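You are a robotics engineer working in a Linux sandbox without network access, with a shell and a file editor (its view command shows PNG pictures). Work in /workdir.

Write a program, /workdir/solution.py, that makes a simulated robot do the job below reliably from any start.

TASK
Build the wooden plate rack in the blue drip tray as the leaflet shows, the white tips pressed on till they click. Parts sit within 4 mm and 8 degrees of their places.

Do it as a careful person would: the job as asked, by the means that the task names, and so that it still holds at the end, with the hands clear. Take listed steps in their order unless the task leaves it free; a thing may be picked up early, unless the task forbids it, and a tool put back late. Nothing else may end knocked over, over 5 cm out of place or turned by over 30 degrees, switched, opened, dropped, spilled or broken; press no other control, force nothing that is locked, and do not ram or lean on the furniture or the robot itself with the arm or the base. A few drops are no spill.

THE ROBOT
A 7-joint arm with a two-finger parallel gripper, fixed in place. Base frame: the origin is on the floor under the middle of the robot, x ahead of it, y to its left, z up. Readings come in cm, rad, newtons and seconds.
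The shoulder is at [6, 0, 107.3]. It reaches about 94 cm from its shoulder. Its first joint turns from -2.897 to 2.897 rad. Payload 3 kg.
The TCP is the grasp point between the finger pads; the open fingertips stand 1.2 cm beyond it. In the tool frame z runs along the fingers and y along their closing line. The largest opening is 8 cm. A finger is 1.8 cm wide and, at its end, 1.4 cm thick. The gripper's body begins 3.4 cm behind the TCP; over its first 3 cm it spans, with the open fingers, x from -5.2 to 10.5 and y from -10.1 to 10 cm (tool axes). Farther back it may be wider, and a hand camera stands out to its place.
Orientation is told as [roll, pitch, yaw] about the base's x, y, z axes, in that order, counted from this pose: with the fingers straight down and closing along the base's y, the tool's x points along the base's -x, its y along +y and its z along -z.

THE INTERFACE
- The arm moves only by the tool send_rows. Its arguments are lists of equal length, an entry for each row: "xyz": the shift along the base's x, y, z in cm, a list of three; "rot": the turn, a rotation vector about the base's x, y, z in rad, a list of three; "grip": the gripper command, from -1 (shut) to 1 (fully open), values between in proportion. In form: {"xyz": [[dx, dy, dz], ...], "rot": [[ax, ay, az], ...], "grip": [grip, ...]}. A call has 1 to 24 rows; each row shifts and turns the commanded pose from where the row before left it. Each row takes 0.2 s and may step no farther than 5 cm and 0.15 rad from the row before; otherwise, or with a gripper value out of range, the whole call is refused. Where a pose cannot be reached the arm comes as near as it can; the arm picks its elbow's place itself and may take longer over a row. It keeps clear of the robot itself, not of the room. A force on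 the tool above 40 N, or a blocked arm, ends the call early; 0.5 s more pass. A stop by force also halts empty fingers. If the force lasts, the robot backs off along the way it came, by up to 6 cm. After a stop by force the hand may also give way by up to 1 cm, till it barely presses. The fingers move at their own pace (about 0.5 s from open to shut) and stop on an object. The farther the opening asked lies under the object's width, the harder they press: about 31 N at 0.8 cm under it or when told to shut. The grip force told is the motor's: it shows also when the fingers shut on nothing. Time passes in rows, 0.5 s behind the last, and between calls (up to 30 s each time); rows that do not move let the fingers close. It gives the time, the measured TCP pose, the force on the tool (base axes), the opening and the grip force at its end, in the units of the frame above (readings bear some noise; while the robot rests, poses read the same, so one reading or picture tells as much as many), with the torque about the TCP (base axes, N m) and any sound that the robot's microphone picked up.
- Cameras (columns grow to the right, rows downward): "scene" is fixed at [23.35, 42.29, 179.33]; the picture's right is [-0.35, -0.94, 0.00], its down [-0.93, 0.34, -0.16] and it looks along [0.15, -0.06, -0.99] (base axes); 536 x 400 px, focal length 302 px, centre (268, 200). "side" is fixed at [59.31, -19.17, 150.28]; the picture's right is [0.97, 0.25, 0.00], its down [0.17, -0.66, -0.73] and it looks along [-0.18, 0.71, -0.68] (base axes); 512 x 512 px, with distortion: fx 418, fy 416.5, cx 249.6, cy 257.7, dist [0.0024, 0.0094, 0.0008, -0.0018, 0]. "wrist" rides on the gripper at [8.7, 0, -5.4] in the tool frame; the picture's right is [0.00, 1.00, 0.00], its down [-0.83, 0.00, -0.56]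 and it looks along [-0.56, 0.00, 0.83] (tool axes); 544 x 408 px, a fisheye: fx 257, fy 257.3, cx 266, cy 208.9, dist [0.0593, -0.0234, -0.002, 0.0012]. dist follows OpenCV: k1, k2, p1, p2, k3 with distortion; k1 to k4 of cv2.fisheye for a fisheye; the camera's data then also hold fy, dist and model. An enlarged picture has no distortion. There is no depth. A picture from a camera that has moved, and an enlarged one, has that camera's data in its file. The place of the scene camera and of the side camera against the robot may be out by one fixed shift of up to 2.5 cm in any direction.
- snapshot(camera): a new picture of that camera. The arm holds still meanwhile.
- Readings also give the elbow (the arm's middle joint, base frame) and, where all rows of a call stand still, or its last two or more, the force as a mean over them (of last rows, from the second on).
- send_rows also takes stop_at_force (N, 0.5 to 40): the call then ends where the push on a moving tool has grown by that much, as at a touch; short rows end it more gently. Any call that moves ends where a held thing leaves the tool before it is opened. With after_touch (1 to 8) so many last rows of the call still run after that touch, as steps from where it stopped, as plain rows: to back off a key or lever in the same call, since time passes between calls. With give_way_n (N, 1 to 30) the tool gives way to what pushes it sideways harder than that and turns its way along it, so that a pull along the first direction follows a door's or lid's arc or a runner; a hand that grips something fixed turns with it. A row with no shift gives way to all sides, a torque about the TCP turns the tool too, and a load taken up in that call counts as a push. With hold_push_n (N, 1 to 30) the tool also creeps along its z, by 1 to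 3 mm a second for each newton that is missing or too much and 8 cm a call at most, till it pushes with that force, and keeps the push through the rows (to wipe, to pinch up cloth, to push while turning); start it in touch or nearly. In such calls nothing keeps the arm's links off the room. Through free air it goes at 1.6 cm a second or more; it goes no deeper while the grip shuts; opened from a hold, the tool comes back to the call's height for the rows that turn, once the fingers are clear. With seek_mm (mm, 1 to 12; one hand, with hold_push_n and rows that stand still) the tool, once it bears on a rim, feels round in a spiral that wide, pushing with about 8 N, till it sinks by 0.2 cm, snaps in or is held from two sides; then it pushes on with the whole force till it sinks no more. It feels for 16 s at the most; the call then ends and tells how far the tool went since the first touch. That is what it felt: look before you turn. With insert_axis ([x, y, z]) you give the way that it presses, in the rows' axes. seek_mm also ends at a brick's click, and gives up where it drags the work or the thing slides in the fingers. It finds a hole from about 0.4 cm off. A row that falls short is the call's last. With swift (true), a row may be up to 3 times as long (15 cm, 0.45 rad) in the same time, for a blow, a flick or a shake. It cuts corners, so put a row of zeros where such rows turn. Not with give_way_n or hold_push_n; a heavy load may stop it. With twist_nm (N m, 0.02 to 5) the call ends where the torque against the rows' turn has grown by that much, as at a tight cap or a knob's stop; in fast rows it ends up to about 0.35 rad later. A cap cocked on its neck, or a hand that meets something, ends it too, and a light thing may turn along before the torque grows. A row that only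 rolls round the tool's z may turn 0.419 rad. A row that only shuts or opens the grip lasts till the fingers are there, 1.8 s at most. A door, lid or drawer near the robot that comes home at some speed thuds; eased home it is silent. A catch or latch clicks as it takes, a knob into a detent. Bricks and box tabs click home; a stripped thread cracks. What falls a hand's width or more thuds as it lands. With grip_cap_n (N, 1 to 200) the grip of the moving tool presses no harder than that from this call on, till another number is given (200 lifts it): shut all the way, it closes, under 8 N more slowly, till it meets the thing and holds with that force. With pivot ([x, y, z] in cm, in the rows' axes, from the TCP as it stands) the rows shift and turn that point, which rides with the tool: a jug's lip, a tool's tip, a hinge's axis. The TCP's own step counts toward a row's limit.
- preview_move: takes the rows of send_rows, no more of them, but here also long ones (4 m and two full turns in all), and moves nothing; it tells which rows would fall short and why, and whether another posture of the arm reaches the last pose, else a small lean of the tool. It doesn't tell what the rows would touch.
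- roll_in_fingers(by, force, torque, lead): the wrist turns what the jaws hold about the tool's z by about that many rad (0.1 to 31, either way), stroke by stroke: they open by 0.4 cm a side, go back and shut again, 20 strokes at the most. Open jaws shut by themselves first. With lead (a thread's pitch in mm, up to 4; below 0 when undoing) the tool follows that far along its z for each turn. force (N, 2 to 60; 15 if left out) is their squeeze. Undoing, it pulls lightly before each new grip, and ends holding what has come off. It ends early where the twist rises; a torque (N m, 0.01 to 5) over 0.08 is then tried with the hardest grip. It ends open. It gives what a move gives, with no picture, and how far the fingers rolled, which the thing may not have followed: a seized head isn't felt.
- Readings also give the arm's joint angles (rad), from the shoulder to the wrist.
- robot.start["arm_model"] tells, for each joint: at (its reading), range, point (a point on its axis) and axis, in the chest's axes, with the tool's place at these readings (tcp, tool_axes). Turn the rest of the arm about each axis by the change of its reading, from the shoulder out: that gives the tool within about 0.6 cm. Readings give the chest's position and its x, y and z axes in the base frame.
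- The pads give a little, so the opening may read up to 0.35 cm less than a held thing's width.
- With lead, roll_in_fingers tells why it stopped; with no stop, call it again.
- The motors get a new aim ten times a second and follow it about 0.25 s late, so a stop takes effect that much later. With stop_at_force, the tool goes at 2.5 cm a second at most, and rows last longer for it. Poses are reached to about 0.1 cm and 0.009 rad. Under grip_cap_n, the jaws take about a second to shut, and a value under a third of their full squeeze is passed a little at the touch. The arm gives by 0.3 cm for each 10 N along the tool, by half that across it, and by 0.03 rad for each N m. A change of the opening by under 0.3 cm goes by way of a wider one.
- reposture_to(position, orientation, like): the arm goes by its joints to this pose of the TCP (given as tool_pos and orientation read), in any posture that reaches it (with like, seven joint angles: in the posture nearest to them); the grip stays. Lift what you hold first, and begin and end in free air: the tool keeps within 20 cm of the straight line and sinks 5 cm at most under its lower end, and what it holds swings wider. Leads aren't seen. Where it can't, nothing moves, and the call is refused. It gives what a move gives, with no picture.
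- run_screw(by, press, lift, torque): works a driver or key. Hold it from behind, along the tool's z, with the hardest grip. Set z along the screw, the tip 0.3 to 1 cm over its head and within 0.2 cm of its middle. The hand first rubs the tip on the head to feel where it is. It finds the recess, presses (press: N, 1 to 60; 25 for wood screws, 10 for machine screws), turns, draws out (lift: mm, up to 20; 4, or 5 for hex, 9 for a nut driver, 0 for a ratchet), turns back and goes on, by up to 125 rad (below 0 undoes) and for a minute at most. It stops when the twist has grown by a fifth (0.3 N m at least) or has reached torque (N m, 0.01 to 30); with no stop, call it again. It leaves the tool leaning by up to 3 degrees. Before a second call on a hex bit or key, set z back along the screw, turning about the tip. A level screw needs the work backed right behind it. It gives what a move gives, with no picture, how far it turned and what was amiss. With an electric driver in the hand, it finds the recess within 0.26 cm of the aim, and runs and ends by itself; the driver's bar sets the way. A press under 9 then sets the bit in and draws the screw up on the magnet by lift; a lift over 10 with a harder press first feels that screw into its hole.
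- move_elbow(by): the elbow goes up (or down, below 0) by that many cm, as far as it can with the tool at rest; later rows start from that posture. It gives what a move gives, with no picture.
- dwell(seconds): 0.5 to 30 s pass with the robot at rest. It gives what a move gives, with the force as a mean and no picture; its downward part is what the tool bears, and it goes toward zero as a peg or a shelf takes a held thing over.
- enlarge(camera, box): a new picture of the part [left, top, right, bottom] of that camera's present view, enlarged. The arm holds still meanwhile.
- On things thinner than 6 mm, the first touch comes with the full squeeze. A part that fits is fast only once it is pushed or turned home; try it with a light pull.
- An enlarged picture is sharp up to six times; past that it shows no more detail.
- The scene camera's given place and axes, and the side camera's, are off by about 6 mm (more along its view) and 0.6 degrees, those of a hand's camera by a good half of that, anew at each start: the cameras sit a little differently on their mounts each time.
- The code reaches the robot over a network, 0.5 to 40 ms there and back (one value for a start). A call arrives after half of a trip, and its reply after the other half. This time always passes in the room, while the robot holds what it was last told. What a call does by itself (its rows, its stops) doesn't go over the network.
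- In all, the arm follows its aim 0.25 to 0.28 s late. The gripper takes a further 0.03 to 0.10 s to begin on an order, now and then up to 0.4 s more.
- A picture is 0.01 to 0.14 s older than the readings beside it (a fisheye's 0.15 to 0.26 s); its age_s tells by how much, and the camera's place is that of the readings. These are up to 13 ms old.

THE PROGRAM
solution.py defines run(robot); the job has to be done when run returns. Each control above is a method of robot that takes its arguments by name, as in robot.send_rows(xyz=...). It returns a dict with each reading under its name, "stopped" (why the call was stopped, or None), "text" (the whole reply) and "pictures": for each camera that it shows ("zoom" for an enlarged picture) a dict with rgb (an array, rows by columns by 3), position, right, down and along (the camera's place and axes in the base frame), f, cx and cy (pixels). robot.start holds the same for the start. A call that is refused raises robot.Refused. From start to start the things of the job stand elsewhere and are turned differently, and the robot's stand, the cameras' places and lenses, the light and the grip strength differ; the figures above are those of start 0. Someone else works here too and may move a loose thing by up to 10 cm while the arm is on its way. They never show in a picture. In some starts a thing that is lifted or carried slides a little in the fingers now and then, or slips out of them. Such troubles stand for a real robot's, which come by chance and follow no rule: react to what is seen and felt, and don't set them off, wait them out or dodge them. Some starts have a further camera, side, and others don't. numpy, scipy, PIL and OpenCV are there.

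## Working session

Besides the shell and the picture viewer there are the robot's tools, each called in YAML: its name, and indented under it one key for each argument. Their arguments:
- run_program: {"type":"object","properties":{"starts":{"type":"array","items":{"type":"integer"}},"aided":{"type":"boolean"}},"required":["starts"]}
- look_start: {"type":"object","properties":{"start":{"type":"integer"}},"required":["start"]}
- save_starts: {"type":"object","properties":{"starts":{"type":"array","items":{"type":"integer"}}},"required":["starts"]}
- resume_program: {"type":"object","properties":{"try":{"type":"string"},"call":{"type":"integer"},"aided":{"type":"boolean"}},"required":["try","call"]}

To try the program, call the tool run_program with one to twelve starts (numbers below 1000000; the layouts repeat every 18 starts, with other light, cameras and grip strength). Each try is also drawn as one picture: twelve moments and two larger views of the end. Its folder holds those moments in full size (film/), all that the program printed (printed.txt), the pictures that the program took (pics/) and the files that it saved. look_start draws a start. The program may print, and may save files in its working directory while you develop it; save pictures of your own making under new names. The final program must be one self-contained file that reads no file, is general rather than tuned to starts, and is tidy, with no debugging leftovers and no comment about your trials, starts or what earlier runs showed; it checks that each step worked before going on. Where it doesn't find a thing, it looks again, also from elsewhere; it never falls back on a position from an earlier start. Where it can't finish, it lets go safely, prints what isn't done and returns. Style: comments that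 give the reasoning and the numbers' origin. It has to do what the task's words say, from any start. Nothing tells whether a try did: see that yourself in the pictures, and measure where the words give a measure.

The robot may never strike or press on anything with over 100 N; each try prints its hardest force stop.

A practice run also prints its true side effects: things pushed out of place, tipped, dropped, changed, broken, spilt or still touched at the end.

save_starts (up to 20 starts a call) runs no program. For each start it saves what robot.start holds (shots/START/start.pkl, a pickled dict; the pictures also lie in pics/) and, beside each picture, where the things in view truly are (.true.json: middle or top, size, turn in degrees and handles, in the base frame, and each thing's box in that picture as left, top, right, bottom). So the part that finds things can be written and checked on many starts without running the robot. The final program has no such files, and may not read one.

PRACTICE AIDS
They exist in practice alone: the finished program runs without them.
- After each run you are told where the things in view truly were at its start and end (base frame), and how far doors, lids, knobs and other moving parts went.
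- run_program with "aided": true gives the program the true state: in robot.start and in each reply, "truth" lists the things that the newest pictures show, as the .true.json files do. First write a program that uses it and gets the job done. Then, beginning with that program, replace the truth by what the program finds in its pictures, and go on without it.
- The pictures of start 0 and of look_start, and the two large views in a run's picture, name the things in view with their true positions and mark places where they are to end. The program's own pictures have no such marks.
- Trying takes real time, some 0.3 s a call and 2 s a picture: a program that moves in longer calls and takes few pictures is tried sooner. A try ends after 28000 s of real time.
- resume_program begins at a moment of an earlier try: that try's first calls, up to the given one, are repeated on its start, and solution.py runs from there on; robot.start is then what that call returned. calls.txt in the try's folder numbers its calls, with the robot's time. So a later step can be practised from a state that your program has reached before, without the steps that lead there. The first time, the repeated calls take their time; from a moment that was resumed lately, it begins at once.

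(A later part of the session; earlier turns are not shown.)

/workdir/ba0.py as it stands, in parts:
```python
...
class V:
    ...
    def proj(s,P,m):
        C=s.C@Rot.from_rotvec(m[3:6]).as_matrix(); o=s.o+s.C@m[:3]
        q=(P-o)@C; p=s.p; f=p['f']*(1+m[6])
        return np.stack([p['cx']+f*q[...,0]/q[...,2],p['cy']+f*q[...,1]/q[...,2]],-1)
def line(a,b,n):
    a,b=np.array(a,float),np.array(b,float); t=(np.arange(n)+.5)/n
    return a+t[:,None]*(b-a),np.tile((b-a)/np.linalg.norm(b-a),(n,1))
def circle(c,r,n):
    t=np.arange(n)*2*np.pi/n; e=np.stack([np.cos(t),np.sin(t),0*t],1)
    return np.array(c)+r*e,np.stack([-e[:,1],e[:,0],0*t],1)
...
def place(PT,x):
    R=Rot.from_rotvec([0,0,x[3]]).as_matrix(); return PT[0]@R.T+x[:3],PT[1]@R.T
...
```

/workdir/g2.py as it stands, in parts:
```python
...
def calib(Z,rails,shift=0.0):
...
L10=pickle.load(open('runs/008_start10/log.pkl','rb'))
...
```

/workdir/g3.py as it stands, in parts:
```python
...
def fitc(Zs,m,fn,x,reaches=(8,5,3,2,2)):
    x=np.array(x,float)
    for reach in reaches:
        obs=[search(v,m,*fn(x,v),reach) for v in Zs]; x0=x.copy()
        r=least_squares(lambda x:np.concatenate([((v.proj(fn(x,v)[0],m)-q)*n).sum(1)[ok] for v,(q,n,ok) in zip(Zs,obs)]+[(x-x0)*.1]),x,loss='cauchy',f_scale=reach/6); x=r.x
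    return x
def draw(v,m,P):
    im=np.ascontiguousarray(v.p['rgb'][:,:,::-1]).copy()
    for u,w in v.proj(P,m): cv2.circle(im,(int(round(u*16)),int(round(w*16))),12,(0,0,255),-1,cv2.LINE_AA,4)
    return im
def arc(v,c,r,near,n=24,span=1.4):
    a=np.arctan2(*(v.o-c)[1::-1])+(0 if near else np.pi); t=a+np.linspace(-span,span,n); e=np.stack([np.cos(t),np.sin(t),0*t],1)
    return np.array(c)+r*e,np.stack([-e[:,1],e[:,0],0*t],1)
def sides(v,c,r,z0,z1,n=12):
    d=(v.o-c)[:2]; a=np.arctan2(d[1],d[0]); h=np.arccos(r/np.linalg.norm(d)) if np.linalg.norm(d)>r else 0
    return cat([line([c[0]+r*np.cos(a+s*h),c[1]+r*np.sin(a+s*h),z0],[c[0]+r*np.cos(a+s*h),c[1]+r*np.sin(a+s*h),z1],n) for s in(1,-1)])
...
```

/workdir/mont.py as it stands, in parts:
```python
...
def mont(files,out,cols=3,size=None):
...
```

View /workdir/pics/m.png

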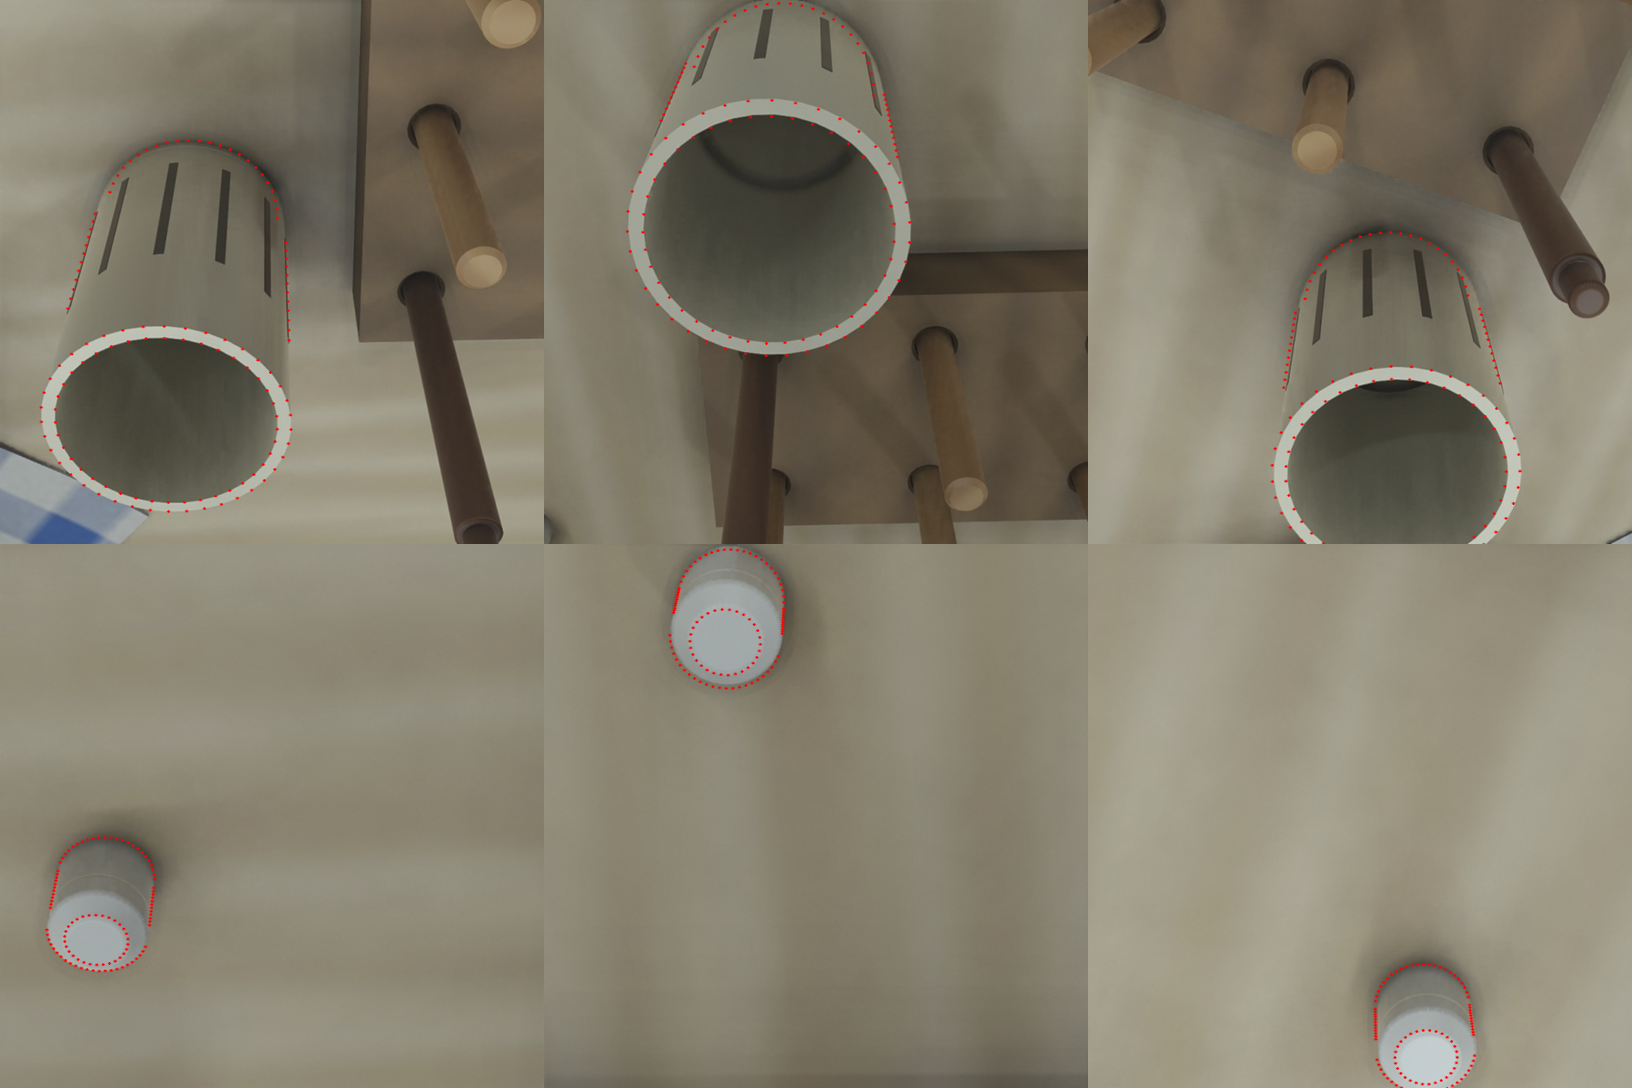

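```bash
cd /workdir; cat > g4.py <<'E'
from g3 import *
Z=[V(r,p) for r,p in L if 'model' not in p]
x=calib(Z[:8],[40.3,42.9,76,np.radians(-45.5),41,48.5,76,np.radians(-43)],0); m=x[:7]; z0=x[9]-2
def loc(x,p): return place((np.array([p],float),np.zeros((1,3))),x)[0][0]
def foot(x,v):
    l,w,h,yh,rh,y1,y2,rp,hp=x[3:]
    X=np.r_[x[:2],z0+h,x[2]]
    top=place(cat([line([-w,-l,0],[w,-l,0],8),line([w,l,0],[-w,l,0],8),line([w,-l,0],[w,l,0],30),line([-w,l,0],[-w,-l,0],30),circle([0,yh,-.13],rh,20)]),X)
    o=[top]
    for y in (y1,y2):
        c=loc(X,[0,y,0]); o+=[sides(v,c,rp,c[2]+.3,c[2]+hp-.3,6),arc(v,c+[0,0,hp-.1],rp,False,12)]
    return cat(o)
ims=[]
for idx,x0 in (((12,13,10),(28.5,62.3,np.radians(-52))),((14,15),(66.6,45.9,np.radians(-38)))):
    x=fitc([Z[i] for i in idx],m,foot,np.r_[x0,9.85,1,2.4,-6.3,.51,.6,7.8,.4,1.6],(10,6,4,3,2,2)); print(x.round(3))
    ims+=[draw(Z[i],m,foot(x,Z[i])[0]) for i in idx[:2]]
def block(x,v):
    l,w,h,rd,hd,hs,hp,rs,rh=x[3:12]
    X=np.r_[x[:2],z0+h,x[2]]
    o=[place(cat([line([-w,-l,0],[w,-l,0],20),line([w,l,0],[-w,l,0],20),line([w,-l,0],[w,l,0],30),line([-w,l,0],[-w,-l,0],30)]),X)]
    for i in(-1,1):
      for j in(-1,0,1):
        c=loc(X,[2.5*i,5*j,0]); o+=[arc(v,c,rh,True,10)]
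        if (i,j)==(1,1): o+=[sides(v,c,rd,c[2]+.5,z0+hs,10),sides(v,c,rs,z0+hs+.3,z0+hp-.1,4),arc(v,np.r_[c[:2],z0+hp-.08],rs,False,12)]
        else: o+=[sides(v,c,rd,c[2]+.5,z0+hd-.3,10),arc(v,np.r_[c[:2],z0+hd-.12],rd,False,12)]
    return cat(o)
for idx,x0 in (((16,17),(17.0,67.3,np.radians(-61))),((18,19),(65.4,28.45,np.radians(-14)))):
    x=fitc([Z[i] for i in idx],m,block,np.r_[x0,6.8,4.1,2.8,.5,9.1,11.5,12.4,.35,.63],(10,6,4,3,2,2)); print(x.round(3))
    ims+=[draw(Z[i],m,block(x,Z[i])[0]) for i in idx[:2]]
mont(ims,'pics/m.png',3)
def tray(x,v):
    l,w,h,yr,ro,hr,ri=x[3:]
    X=np.r_[x[:2],z0,x[2]]
    return place(cat([line([-l+1,-w,h],[l-1,-w,h],30),line([l-1,w,h],[-l+1,w,h],30),line([l,-w+1,h],[l,w-1,h],20),line([-l,w-1,h],[-l,-w+1,h],20),circle([0,yr,hr],ro,40)]),X)
x=fitc([Z[i] for i in (0,1,2,3,4,5,8,9,10,11)],m,tray,[51.6,58.1,np.radians(-45),15.3,10.3,1.5,-5.7,3.3,1,2.9],(6,4,3,2,2)); print(x.round(3))
E
python3 g4.py
```

```text
0 0.124 [-0.4502 -0.0158  0.2186  0.0009 -0.002   0.0047] [38.106 38.786 75.927 -0.733 40.783 45.089 75.935 -0.839]
0 0.186 [-0.0548 -0.1054  0.1153  0.0013 -0.0016 -0.0056] [40.323 42.911 75.937 -0.792 41.031 48.428 75.94  -0.749]
[28.553 62.286 -0.915  9.82   0.992  2.445 -6.484  0.522  0.513  7.529
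  0.375  1.543]
[66.69  45.97  -0.669  9.865  0.984  2.345 -6.518  0.523  0.496  7.497
  0.393  1.571]
[17.02  67.27  -1.06   6.776  4.184  2.729  0.489  9.208 40.627 12.484
  0.329  0.657]
[65.41  28.421 -0.241  6.788  4.194  2.667  0.484  9.179  7.684 12.471
  0.33   0.659]
[51.67  58.318 -0.783 15.232 10.177  1.434 -5.999  3.186  1.198  2.9  ]
```

View /workdir/pics/m.png

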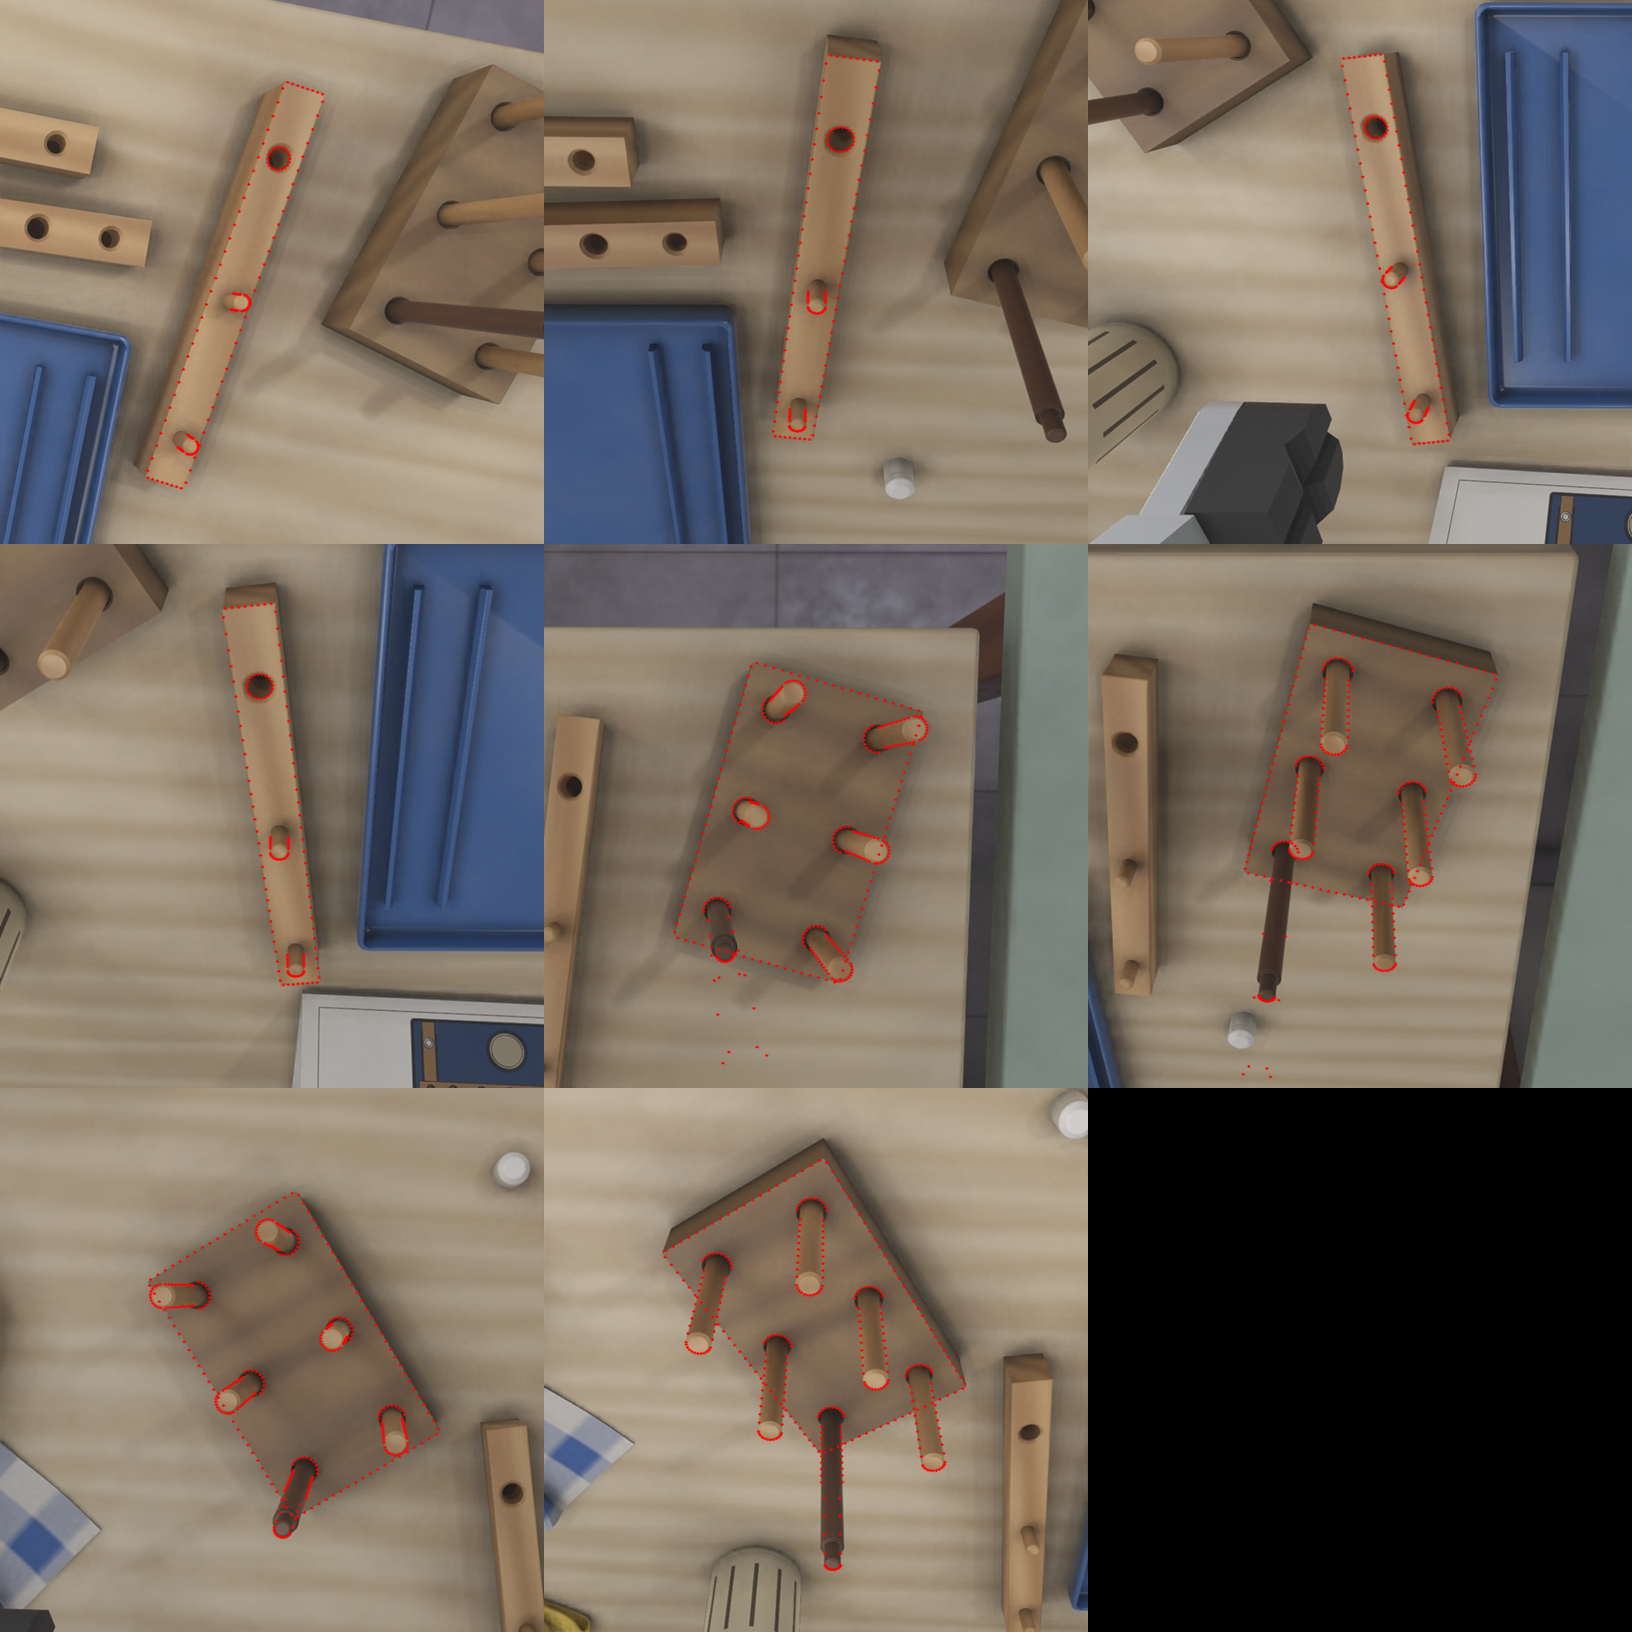

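```bash
cd /workdir; cat > g5.py <<'E'
from g3 import *
ims=[]
for LL,n,rails,t0,idx in ((L,8,[40.3,42.9,76,np.radians(-45.5),41,48.5,76,np.radians(-43)],(51.6,58.1,np.radians(-45)),(0,1,2,3,4,5,6,7,8,9,10,11,13,14,15)),(L10,5,[38,38.8,76,np.radians(-42),40.7,45.1,76,np.radians(-48)],(54.2,56.4,np.radians(-51)),range(7))):
  Z=[V(r,p) for r,p in LL if 'model' not in p]
  x=calib(Z[:n],rails,0); m=x[:7]; z0=x[9]-2
  Z=[Z[i] for i in idx]; F=[v.f for v in Z]
  for v in Z: v.f=np.repeat((v.f[...,2]-v.f[...,0])[...,None],3,2)*.3
  def tray(x,v):
    l,w,h,db,hb=x[3:]
    X=np.r_[x[:2],z0,x[2]]; o=(v.o-[t0[0],t0[1],0])@Rot.from_rotvec([0,0,t0[2]]).as_matrix(); E=[]
    for s in(1,-1):
        a,z=(l,h) if s*o[0]<15.3 else (l-db,hb); E.append(line([s*a,-9,z],[s*a,9,z],20))
        a,z=(w,h) if s*o[1]<10.3 else (w-db,hb); E.append(line([-14,s*a,z],[14,s*a,z],30))
    return place(cat(E),X)
  x=fitc(Z,m,tray,[*t0,15.3,10.3,1.5,0,0],(6,4,3,2,2)); print(x.round(3))
  X=np.r_[x[:2],z0,x[2]]
  def ortho(v,zz,off,w,h,s):
    A,B=np.meshgrid((np.arange(int(w*s))-w*s/2)/s+off[0],-(np.arange(int(h*s))-h*s/2)/s+off[1])
    P=place((np.stack([A,B,0*A+zz],-1),np.zeros((1,3))),X)[0]
    uv=v.proj(P,m).astype(np.float32)
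    o=cv2.convertScaleAbs(cv2.remap(v.p['rgb'][:,:,::-1],uv[...,0],uv[...,1],cv2.INTER_CUBIC),alpha=1.6)
    for gx in np.arange(np.ceil(A.min()),A.max(),.5):
        for gy in np.arange(np.ceil(B.min()),B.max(),.5):
            cv2.circle(o,(int((gx-off[0])*s+w*s/2),int(-(gy-off[1])*s+h*s/2)),2 if gx%1==0 and gy%1==0 else 1,(0,0,255),-1)
    return o
  if n==8:
    ims+=[ortho(Z[i],1.1,(0,-6),9,9,60) for i in (11,2,3)]+[ortho(Z[i],.7,(c,-6),9,9,60) for i,c in ((9,-12),(10,12),(13,12))]
mont(ims,'pics/m.png',3)
E
python3 g5.py
```

```text
0 0.124 [-0.4502 -0.0158  0.2186  0.0009 -0.002   0.0047] [38.106 38.786 75.927 -0.733 40.783 45.089 75.935 -0.839]
0 0.186 [-0.0548 -0.1054  0.1153  0.0013 -0.0016 -0.0056] [40.323 42.911 75.937 -0.792 41.031 48.428 75.94  -0.749]
[51.639 58.156 -0.782 15.322 10.306  1.45   0.174  0.148]
0 0.124 [-0.4502 -0.0158  0.2186  0.0009 -0.002   0.0047] [38.106 38.786 75.927 -0.733 40.783 45.089 75.935 -0.839]
[54.238 56.303 -0.886 15.317 10.286  1.494  0.17   0.216]
```

View /workdir/pics/m.png

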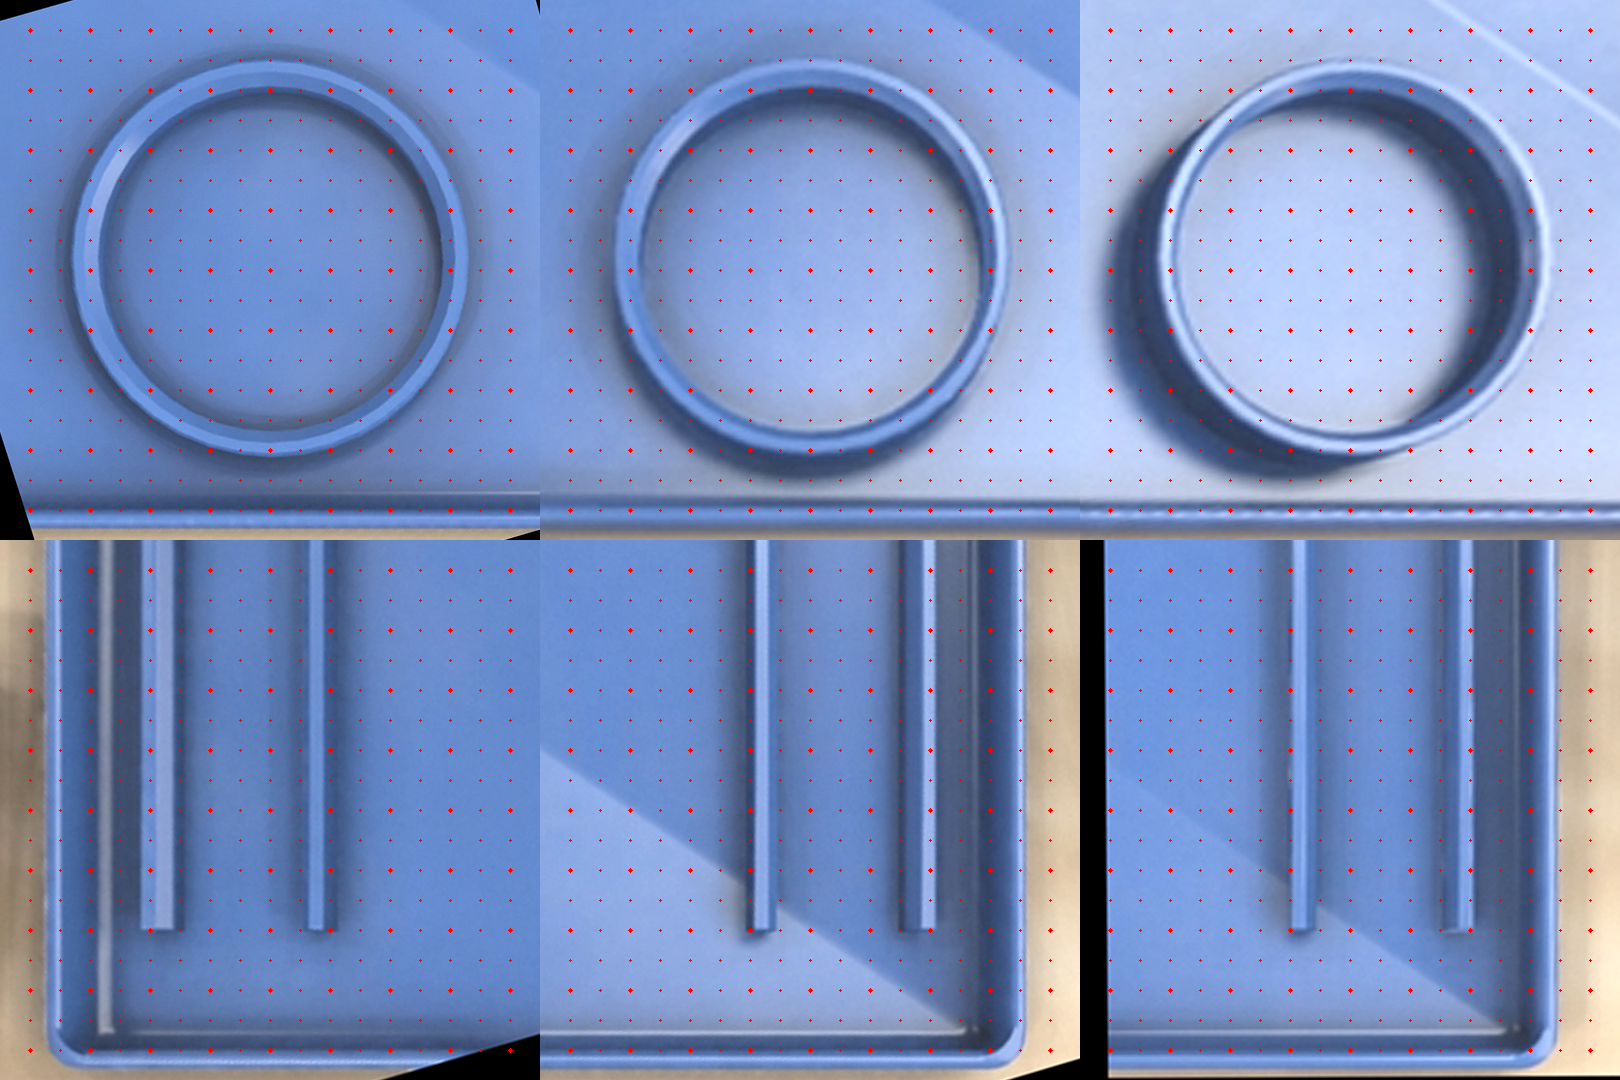

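```bash
mkdir -p /workdir/src; cd /workdir; cat > src/a_head.py <<'E'
"""Builds the wooden plate rack in its drip tray, in the leaflet's order.

  1 tray   2 feet between the tray's ribs, pins away from the ring   3 rails onto the pins
  4 five dowels into the back rail   5 five into the front rail   6 dark pegs into the feet
  7 white tips onto the pegs   8 cutlery cup into the ring

The fits leave about 1 mm, but the hand camera may sit 4 mm off on its mount. So the program
first calibrates that camera on the parts, and then measures each part, its seat in the fingers
and its place by fitting edge models to enlarged pictures. Lengths are in cm, angles in rad.
"""
import itertools

import cv2
import numpy as np
from scipy.spatial.transform import Rotation

UP = np.array([0.0, 0.0, 1.0])


class Trouble(Exception):
    """A step did not work; the caller looks again and retries, or gives up."""


# ---------------------------------------------------------------------------------------------
# Poses

def rot(vector):
    return Rotation.from_rotvec(vector).as_matrix()


def rotvec(matrix):
    return Rotation.from_matrix(matrix).as_rotvec()


def wrap(angle):
    return (angle + np.pi) % (2 * np.pi) - np.pi


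def unit(v):
    return v / np.maximum(np.linalg.norm(v, axis=-1, keepdims=True), 1e-9)


class Pose:
    """A place p and the axes R (as columns) of a frame."""

    def __init__(self, p=(0, 0, 0), R=None):
        self.p = np.array(p, float)
        self.R = np.eye(3) if R is None else np.array(R, float)

    def __call__(self, points):
        return np.asarray(points, float) @ self.R.T + self.p

    def __mul__(self, other):
        return Pose(self(other.p), self.R @ other.R)

    def local(self, points):
        return (np.asarray(points, float) - self.p) @ self.R

    def inv(self):
        return Pose(-self.p @ self.R, self.R.T)

    def shifted(self, by):
        return Pose(self.p + by, self.R)

    def raised(self, by):
        return self.shifted(UP * by)

    def nudged(self, step):
        """Shifted by step[:3] and turned about its origin by step[3:], both in its own axes."""
        return self * Pose(step[:3], rot(step[3:]))

    @property
    def yaw(self):
        return np.arctan2(self.R[1, 0], self.R[0, 0])


def flat(x, y, z, yaw=0.0):
    return Pose((x, y, z), rot(UP * yaw))


FINGERS_DOWN = np.diag([-1.0, 1.0, -1.0])  # the tool's axes at orientation [0, 0, 0]


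def hand_pose(p, yaw, tilt=0.0, roll=0.0):
    """The tool at p. It tilts about its closing line; a tilt over 0 lifts the camera's side."""
    return Pose(p, Rotation.from_euler("xyz", [roll, tilt, yaw]).as_matrix() @ FINGERS_DOWN)


def hand_angles(pose):
    """The yaw, tilt and roll of hand_pose."""
    return Rotation.from_matrix(pose.R @ FINGERS_DOWN).as_euler("xyz")[::-1]


E
cat > src/b_shapes.py <<'E'
# ---------------------------------------------------------------------------------------------
# The parts' shapes, measured in calibrated close-ups. Each frame has its origin under the
# middle of the upright part; the tray's y points away from its ring.

TRAY_FLOOR = 0.4
RING_Y, RING_R, RING_TOP = -5.8, 3.3, 1.2
FOOT_X, FOOT_H, PIN_H = 12.5, 2.4, 1.6
FOOT_HOLE_Y, FRONT_PIN_Y, BACK_PIN_Y = -6.5, 0.5, 7.5
RAIL_H = 2.0
DOWEL_XS = (-9.0, -4.5, 0.0, 4.5, 9.0)
DOWEL_H, PEG_H, SPIGOT_H, TIP_H, CUP_H = 8.5, 11.8, 0.9, 1.8, 9.0
STAND_H, STAND_FLOOR = 2.7, 0.6
STAND_HOLES = [(x, y) for y in (-5.0, 0.0, 5.0) for x in (-2.5, 2.5)]
LEAFLET_LEAN = np.radians(32)


def box(x0, x1, y0, y1, z0, z1):
    """A solid: its middle, its half sizes, and whether it is round about z."""
    low, high = np.array([x0, y0, z0], float), np.array([x1, y1, z1], float)
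    return (low + high) / 2, np.abs(high - low) / 2, False


def rod(x, y, r, z0, z1):
    return box(x - r, x + r, y - r, y + r, z0, z1)[:2] + (True,)


SOLIDS = {
    "tray": [box(-15.3, 15.3, -10.3, 10.3, 0, TRAY_FLOOR), rod(0, RING_Y, RING_R, TRAY_FLOOR, RING_TOP)]
    + [box(s * 15.0, s * 15.3, -10.3, 10.3, 0, 1.6) for s in (-1, 1)]
    + [box(-15.3, 15.3, s * 10.0, s * 10.3, 0, 1.6) for s in (-1, 1)]
    + [box(s * x, s * (x + 0.35), -8, 8, 0, 0.8) for s in (-1, 1) for x in (11.05, 13.6)],
    "foot": [box(-1, 1, -9.85, 9.85, 0, FOOT_H)]
    + [rod(0, y, 0.4, FOOT_H, FOOT_H + PIN_H) for y in (FRONT_PIN_Y, BACK_PIN_Y)],
    "rail": [box(-14.3, 14.3, -1.1, 1.1, 0, RAIL_H)],
    "dowel": [rod(0, 0, 0.5, 0, DOWEL_H)],
    "peg": [rod(0, 0, 0.5, 0, PEG_H - SPIGOT_H), rod(0, 0, 0.34, PEG_H - SPIGOT_H, PEG_H)],
    "tip": [rod(0, 0, 0.8, 0, TIP_H - 0.25)],
    "cup": [rod(0, 0, 2.8, 0, CUP_H)],
    "stand": [box(-4.2, 4.2, -6.8, 6.8, 0, STAND_H)],
    "leaflet": [box(-21.3, 21.3, 0, 0.3, 0, 30.5)],
}

# Circles that show besides the solids' outlines: (x, y, z, radius). A bore begins 0.13 under
# the top face, where its countersink ends.
CIRCLES = {
    "rail": [(x, 0, RAIL_H - 0.13, 0.515) for x in DOWEL_XS]
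    + [(x, 0, RAIL_H - 0.13, 0.445) for x in (-FOOT_X, FOOT_X)],
    "foot": [(0, FOOT_HOLE_Y, FOOT_H - 0.13, 0.52)],
    "stand": [(x, y, STAND_H, 0.655) for x, y in STAND_HOLES],
    "cup": [(0, 0, CUP_H, 2.8), (0, 0, CUP_H, 2.49)],
}


def hand_solids(opening):
    """The gripper in the tool frame, from the data sheet and from side views of it."""
    w = opening / 2
    fingers = [b for s in (-1, 1) for b in (
        box(-0.9, 0.9, s * w, s * (w + 1.4), -0.7, 1.2),
        box(-1.0, 1.0, s * (w + 0.4), s * (w + 2.1), -1.6, -0.7),
        box(-1.1, 1.1, s * (w + 0.4), s * (w + 2.7), -3.4, -1.6))]
    body = [box(-2.2, 2.2, -10.2, 10.2, -6, -3.4), box(-3.2, 3.2, -10.4, 10.4, -11, -6),
            box(-5.3, -2.2, -4.5, 4.5, -8.5, -4.3),   # the box on its back
            box(7.9, 11.5, -1.5, 1.5, -8.5, -4.7),    # the camera
            box(3.2, 8.5, -0.7, 0.7, -10, -6.5),      # and its bracket
            box(-5, 5, -5, 5, -27, -11)]              # the wrist
    return fingers, body


def line_edge(a, b, gap=0.5):
    """Points along an edge, with its direction at each."""
    a, b = np.array(a, float), np.array(b, float)
    n = max(int(np.linalg.norm(b - a) / gap), 8)
    share = (np.arange(n) + 1.0) / (n + 1)
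    return a + share[:, None] * (b - a), np.tile(unit(b - a), (n, 1))


def arc_edge(x, y, z, r, middle=0.0, span=np.pi):
    n = int(np.clip(8 * span * np.sqrt(r / 0.5), 12, 48))
    a = middle + span * (2 * (np.arange(n) + 0.5) / n - 1)
    return (np.stack([x + r * np.cos(a), y + r * np.sin(a), z + 0 * a], 1),
            np.stack([-np.sin(a), np.cos(a), 0 * a], 1))


def box_edges(middle, half, eye):
    """The edges of the faces that are turned to the eye."""
    edges = []
    for i in range(3):
        j, k = (i + 1) % 3, (i + 2) % 3
        for sj, sk in itertools.product((-1, 1), repeat=2):
            if sj * (eye - middle)[j] > half[j] or sk * (eye - middle)[k] > half[k]:
                at, along = middle.copy(), np.eye(3)[i] * half[i]
                at[j] += sj * half[j]
                at[k] += sk * half[k]
                edges.append(line_edge(at - along, at + along))
    return edges


def rod_edges(middle, half, eye, chamfer):
    """A rod's outline: two flanks and an arc at each end. chamfer is (bottom, top)."""
    (x, y, z), r = middle, half[0]
    ends = (z - half[2] + chamfer[0], z + half[2] - chamfer[1])
    toward = np.arctan2(eye[1] - y, eye[0] - x)
    spread = np.arccos(min(r / max(np.hypot(eye[0] - x, eye[1] - y), 1e-6), 1.0))
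    edges = [line_edge(*[(x + r * np.cos(a), y + r * np.sin(a), e) for e in ends], gap=0.25)
             for a in (toward - spread, toward + spread) if spread > 0]
    for end, sign, cut in zip(ends, (-1, 1), chamfer):
        faces_eye = sign * (eye[2] - end) > 0
        side = (toward + np.pi, np.pi - spread) if faces_eye else (toward, spread)
        # Seen flatter than 45 degrees, the chamfer's inner rim makes the outline.
        grazing = abs(eye[2] - end) < np.hypot(eye[0] - x, eye[1] - y)
        if grazing:
            edges.append(arc_edge(x, y, end + sign * cut, r - cut, side[0], side[1] * 0.6))
        elif side[1] > 0:
            edges.append(arc_edge(x, y, end, r, side[0], side[1] * 0.9))
    return edges


def tray_edges(eye):
    """The tray's outline: the rounded rim of a far wall, the rounded foot of a near one."""
    edges = []
    for turn, reach, run in ((0, 15.31, 9.3), (1, 10.3, 14.3), (2, 15.31, 9.3), (3, 10.3, 14.3)):
        R = rot(UP * turn * np.pi / 2)
        out, z = (reach, 1.47) if eye @ R[:, 0] < reach else (reach - 0.17, 0.18)
        edges.append(line_edge(R @ (out, -run, z), R @ (out, run, z)))
    return edges


CHAMFERS = {"dowel": (0.1, 0.1), "peg": (0.1, 0.06), "foot": (0.0, 0.12), "tip": (0.08, 0.0), "cup": (0.2, 0.0)}


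class Thing:
    """A part or an obstacle, with the pose at which it was last seen."""

    def __init__(self, kind, pose):
        self.kind, self.pose = kind, pose
        self.solids = SOLIDS[kind]
        self.home = None      # the thing that it stands in or on; None on the bench
        self.done = False     # it is in its place in the rack

    def edges(self, eye):
        """Points and directions, in the thing's frame, of the edges that show from eye."""
        if self.kind == "tray":
            edges = tray_edges(eye)
        else:
            edges = [arc_edge(*c) for c in CIRCLES.get(self.kind, []) if eye[2] > c[2]]
            for middle, half, is_round in self.solids:
                edges += (rod_edges(middle, half, eye, CHAMFERS[self.kind]) if is_round
                          else box_edges(middle, half, eye))
        return np.vstack([e[0] for e in edges]), np.vstack([e[1] for e in edges])

    def corners(self):
        signs = np.array(list(itertools.product((-1, 1), repeat=3)))
        return self.pose(np.vstack([middle + signs * half for middle, half, _ in self.solids]))


def blocked(eye, points, solid, margin):
    """Which of the sight lines from eye to points pass through a solid grown by margin."""
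    middle, half, is_round = solid
    start, way, half = eye - middle, points - eye, half + margin
    way = np.where(np.abs(way) < 1e-9, 1e-9, way)
    t0, t1 = (-half - start) / way, (half - start) / way
    enter, leave = np.minimum(t0, t1), np.maximum(t0, t1)
    if is_round:
        a, b = (way[:, :2] ** 2).sum(1), way[:, :2] @ start[:2]
        root = np.sqrt(np.maximum(b * b - a * (start[:2] @ start[:2] - half[0] ** 2), 0))
        enter[:, 0], leave[:, 0] = (-b - root) / a, (-b + root) / a
    return np.maximum(enter.max(1), 0) < np.minimum(leave.min(1), 1)


E
cat > src/c_arm.py <<'E'
# ---------------------------------------------------------------------------------------------
# The arm

class Arm:
    """Absolute moves on top of the robot's relative rows."""

    def __init__(self, robot):
        self.robot = robot
        self.read(robot.start)
        self.opening = self.width
        model = robot.start["arm_model"]
        points = np.array(model["point"], float)
        self.shoulder = points[0] + robot.start["chest position"]
        self.span = np.linalg.norm(points[3] - points[1]) + np.linalg.norm(points[5] - points[3])
        wrist = (points[5] - model["tcp"]) @ np.array(model["tool_axes"]).T
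        self.wrist_back, self.wrist_aside = -wrist[2], np.hypot(wrist[0], wrist[1])
        # The last joint reads (bearing from the shoulder - yaw). The margin of 0.3 is for the
        # swing of the elbow, which the arm picks by itself.
        low, high = model["range"][6]
        self.yaw_range = (-high + 0.3, -low - 0.3)

    def read(self, reply):
        self.reply = reply
        roll, tilt, yaw = reply["orientation"]
        self.pose = hand_pose(reply["tool_pos"], yaw, tilt, roll)
        self.width = reply["width"]
        return reply

    def bearing(self, p):
        return np.arctan2(p[1] - self.shoulder[1], p[0] - self.shoulder[0])

    def radius(self, p):
        return np.hypot(*(p - self.shoulder)[:2])

    def outward(self, p):
        return unit((p - self.shoulder) * (1, 1, 0))

    def twist(self, pose):
        """The hand's yaw against its bearing, counted within the last joint's range."""
        middle = np.mean(self.yaw_range)
        return middle + wrap(hand_angles(pose)[0] - self.bearing(pose.p) - middle)

    def slack(self, pose):
        """How far the arm is from full stretch at this pose; below 0 it is out of reach."""
        q = pose.p - self.wrist_back * pose.R[:, 2] - self.shoulder
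        along = q @ pose.R[:, 2]
        across = np.sqrt(max(q @ q - along ** 2, 0))
        return self.span - np.hypot(along, across - self.wrist_aside)

    def reaches(self, pose, slack=0.8):
        return self.slack(pose) >= slack and self.yaw_range[0] <= self.twist(pose) <= self.yaw_range[1]

    def send(self, rows, **options):
        """Runs rows of (shift, turn), 24 to a call. True unless the robot stopped early."""
        grip = float(np.clip(self.opening / 4 - 1, -1, 1))
        for first in range(0, len(rows), 24):
            part = rows[first:first + 24]
            self.read(self.robot.send_rows(xyz=[[float(v) for v in r[0]] for r in part],
                                           rot=[[float(v) for v in r[1]] for r in part],
                                           grip=[grip] * len(part), **options))
            if self.reply["stopped"]:
                return False
        return True

    def route(self, a, b, step=3.5):
        """Poses from a to b on a straight line; the yaw goes the way that the last joint allows."""
        angles = [hand_angles(a), hand_angles(b)]
        bearing = self.bearing(a.p)
        angles[0][0] = bearing + self.twist(a)
        angles[1][0] = bearing + wrap(self.bearing(b.p) - bearing) + self.twist(b)
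        turn = angles[1] - angles[0]
        n = int(max(np.ceil(np.linalg.norm(b.p - a.p) / step), np.ceil(np.abs(turn).sum() / 0.145), 1))
        return [hand_pose(a.p + (b.p - a.p) * k / n, *(angles[0] + turn * k / n)) for k in range(1, n + 1)]

    def move(self, *goals, step=3.5, rest=0, **options):
        """Goes through the goals, then rests for so many rows."""
        poses = [self.pose]
        for goal in goals:
            poses += self.route(poses[-1], goal, step)
        rows = [(b.p - a.p, rotvec(b.R @ a.R.T)) for a, b in zip(poses, poses[1:])]
        return self.send(rows + [(np.zeros(3), np.zeros(3))] * rest, **options)

    def trim(self, goal, within=0.04):
        """Takes out what the joints' friction leaves of a move (about 0.1 cm and 0.01 rad)."""
        for _ in range(4):
            miss, turn = goal.p - self.pose.p, rotvec(goal.R @ self.pose.R.T)
            if np.linalg.norm(miss[:2]) <= within and abs(miss[2]) <= 0.1 and np.linalg.norm(turn) <= 0.007:
                break
            if not self.move(goal, rest=1):
                return False
        return True

    def grip(self, opening):
        self.opening = opening
        return self.send([(np.zeros(3), np.zeros(3))] * 2)


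E
cat > src/d_view.py <<'E'
# ---------------------------------------------------------------------------------------------
# Pictures

def colours(rgb):
    """Brightness, redness and yellowness as log ratios: light and colour cast only shift them."""
    r, g, b = np.moveaxis(np.log(np.asarray(rgb, np.float32) + 8), -1, 0)
    return np.stack([(r + g + b) / 3, r - g, g - b], -1)


def camera_pose(picture):
    axes = np.stack([picture["right"], picture["down"], picture["along"]], 1)
    return Pose(picture["position"], Rotation.from_matrix(axes).as_matrix())


class Mount:
    """The hand camera in the tool frame: as the robot tells it, and as calibrated."""

    def __init__(self, tool, picture):
        self.told = self.true = tool.inv() * camera_pose(picture)


class View:
    """A picture with its camera. That of the hand camera follows the mount's calibration."""

    def __init__(self, picture, mount=None, tcp=None, opening=0.0):
        self.picture, self.mount, self.opening = picture, mount, opening
        self.colours = cv2.GaussianBlur(colours(picture["rgb"]), (0, 0), 0.8)
        self.fixed = camera_pose(picture)
        if mount:
            # The camera's axes are told ten times more finely than the tool's orientation.
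            self.tool = Pose(tcp, self.fixed.R @ mount.told.R.T)

    @property
    def camera(self):
        return self.tool * self.mount.true if self.mount else self.fixed

    def project(self, points, camera=None):
        return to_pixels(self.picture, (camera or self.camera).local(points))

    def shows(self, points):
        """Which points lie in the picture and not behind the hand."""
        height, width = self.colours.shape[:2]
        local = self.camera.local(points)
        u, v = to_pixels(self.picture, local).T
        seen = (u > 3) & (u < width - 4) & (v > 3) & (v < height - 4)
        seen &= local[:, 2] > 0.5 * np.linalg.norm(local, axis=1)  # the fisheye ends at 60 degrees
        if self.mount:
            fingers, body = hand_solids(self.opening)
            points = self.tool.local(points)
            for solid in fingers + body[:1]:
                seen &= ~blocked(self.mount.true.p, points, solid, 0.0)
        return seen

    def sample(self, pixels):
        pixels = pixels.astype(np.float32)
        return cv2.remap(self.colours, pixels[..., 0], pixels[..., 1], cv2.INTER_CUBIC,
                         borderMode=cv2.BORDER_REPLICATE)


def to_pixels(picture, local):
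    x, y, z = np.moveaxis(local, -1, 0)
    if picture.get("model") == "fisheye":
        r = np.hypot(x, y) + 1e-9
        a = np.arctan2(r, z)
        scale = a * (1 + sum(k * a ** (2 * i + 2) for i, k in enumerate(picture["dist"]))) / r
    else:
        scale = 1 / np.maximum(z, 1e-3)
    return np.stack([picture["cx"] - 0.5 + picture["f"] * x * scale,
                     picture["cy"] - 0.5 + picture.get("fy", picture["f"]) * y * scale], -1)


class Chart:
    """A level grid on which pictures are laid out as if seen from straight above."""

    def __init__(self, frame, half_x, half_y, cell):
        self.frame, self.cell = frame, cell
        self.xs, self.ys = np.arange(-half_x, half_x, cell), np.arange(-half_y, half_y, cell)

    def points(self, height):
        x, y = np.meshgrid(self.xs, self.ys)
        return self.frame(np.stack([x, y, 0 * x + height], -1))

    def lay(self, views, height):
        """The colours at this height over the frame, and where any view shows them."""
        points = self.points(height)
        total, weights = 0.0, 1e-12
        for view in views:
            rays = view.camera.p - points
            # Near and steep views count far more: they are sharper, and less is hidden in them.
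            weight = (rays[..., 2] / (rays ** 2).sum(-1)) ** 4 * 1e6
            weight = weight * view.shows(points.reshape(-1, 3)).reshape(weight.shape)
            total = total + view.sample(view.project(points)) * weight[..., None]
            weights = weights + weight
        return (total / weights[..., None]).astype(np.float32), weights > 1e-9

    def pose_at(self, column, row, yaw=0.0):
        return self.frame * flat(self.xs[0] + column * self.cell, self.ys[0] + row * self.cell, 0, yaw)


def rough_tray(view, frame, half):
    """The tray as the blue patch that is most like its rectangle: (likeness, pose) or None.

    The patch is laid out at the frame's height; its size there then tells the true height.
    """
    chart = Chart(frame, half, half, 0.4)
    image, seen = chart.lay([view], 1.0)
    blue = ((image[..., 1] + image[..., 2] < -0.38) & seen).astype(np.uint8)
    blue = cv2.morphologyEx(blue, cv2.MORPH_OPEN, np.ones((2, 2), np.uint8))
    best = None
    for outline in cv2.findContours(blue, cv2.RETR_EXTERNAL, cv2.CHAIN_APPROX_SIMPLE)[0]:
        (column, row), sides, angle = cv2.minAreaRect(outline)
        long, short = max(sides) * chart.cell, min(sides) * chart.cell
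        if short < 9:
            continue
        scale = np.sqrt(30.6 * 20.6 / (long * short))
        filled = cv2.contourArea(outline) / (sides[0] * sides[1])
        likeness = filled - abs(np.log(long / short / (30.6 / 20.6))) - abs(np.log(scale))
        if best is None or likeness > best[0]:
            pose = chart.pose_at(column - 0.5, row - 0.5, np.radians(angle + 90 * (sides[0] < sides[1])))
            eye = view.camera.p
            best = likeness, pose, Pose(eye + (pose.p + UP - eye) * scale - UP, pose.R)
    return best


E
cat > t1.py <<'E'
import pickle,time
def run(robot):
    t0=time.time()
    arm=Arm(robot); mount=Mount(arm.pose,robot.start['pictures']['wrist']); log=[]
    def snap():
        pic=robot.snapshot(camera='wrist')['pictures']['wrist']; log.append((pic,arm.pose.p,arm.width)); return View(pic,mount,arm.pose.p,arm.width)
    def zoom(v,pts):
        uv=v.project(pts); lo=np.clip(uv.min(0),0,[534,398]); hi=np.clip(uv.max(0),10,[544,408])
        pic=robot.enlarge(camera='wrist',box=[int(x) for x in (*lo,*hi)])['pictures']['zoom']; log.append((pic,arm.pose.p,arm.width))
    P=robot.start['pictures']
    views=[View(P['wrist'],mount,arm.pose.p,arm.width),View(P['scene'])]
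    f=[rough_tray(v,flat(*arm.shoulder[:2],arm.shoulder[2]-33),110) for v in views]
    print([(round(x[0],2),x[1].p.round(1),x[2].p.round(1)) if x else None for x in f])
    tray=max([x for x in f if x],key=lambda x:x[0])[1]
    def station(target,h,tilt,twist=0.0,maxr=68):
        yaw=arm.bearing(target)+twist
        pose=hand_pose((0,0,0),yaw,tilt); cam=pose*mount.true
        eye=target-cam.R[:,2]*h/-cam.R[2,2]
        pose=pose.shifted(eye-cam.p)
        while arm.slack(pose)<2: pose=pose.shifted(-arm.outward(pose.p))
        return pose
    assert arm.move(station(tray.p,42,0.3),rest=3)
    v=snap(); l,_,tray=rough_tray(v,tray,45); 
    if tray.R[:,1]@arm.outward(tray.p)<0: tray=tray*flat(0,0,0,np.pi)
    print(l,tray.p,np.degrees(tray.yaw),time.time()-t0)
    for x in (-28,28):
        assert arm.move(station(tray((x,-4,0)),38,0.3),rest=3); v=snap()
    c=tray((0,-14,1))
    for twist,tilt in ((-1.5,0.45),(0,0.0),(1.5,0.45),(3.0,0.1)):
        assert arm.move(station(c,30,tilt,twist),rest=3); v=snap()
        zoom(v,tray([(x,y,1) for x in(-16,16) for y in(-26,-4)]))
    print(time.time()-t0)
    pickle.dump((log,robot.start['pictures']['wrist'],robot.start['tool_pos'],robot.start['orientation']),open('log.pkl','wb'))
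E
cat src/*.py t1.py > solution.py
```

```text
(no output)
```

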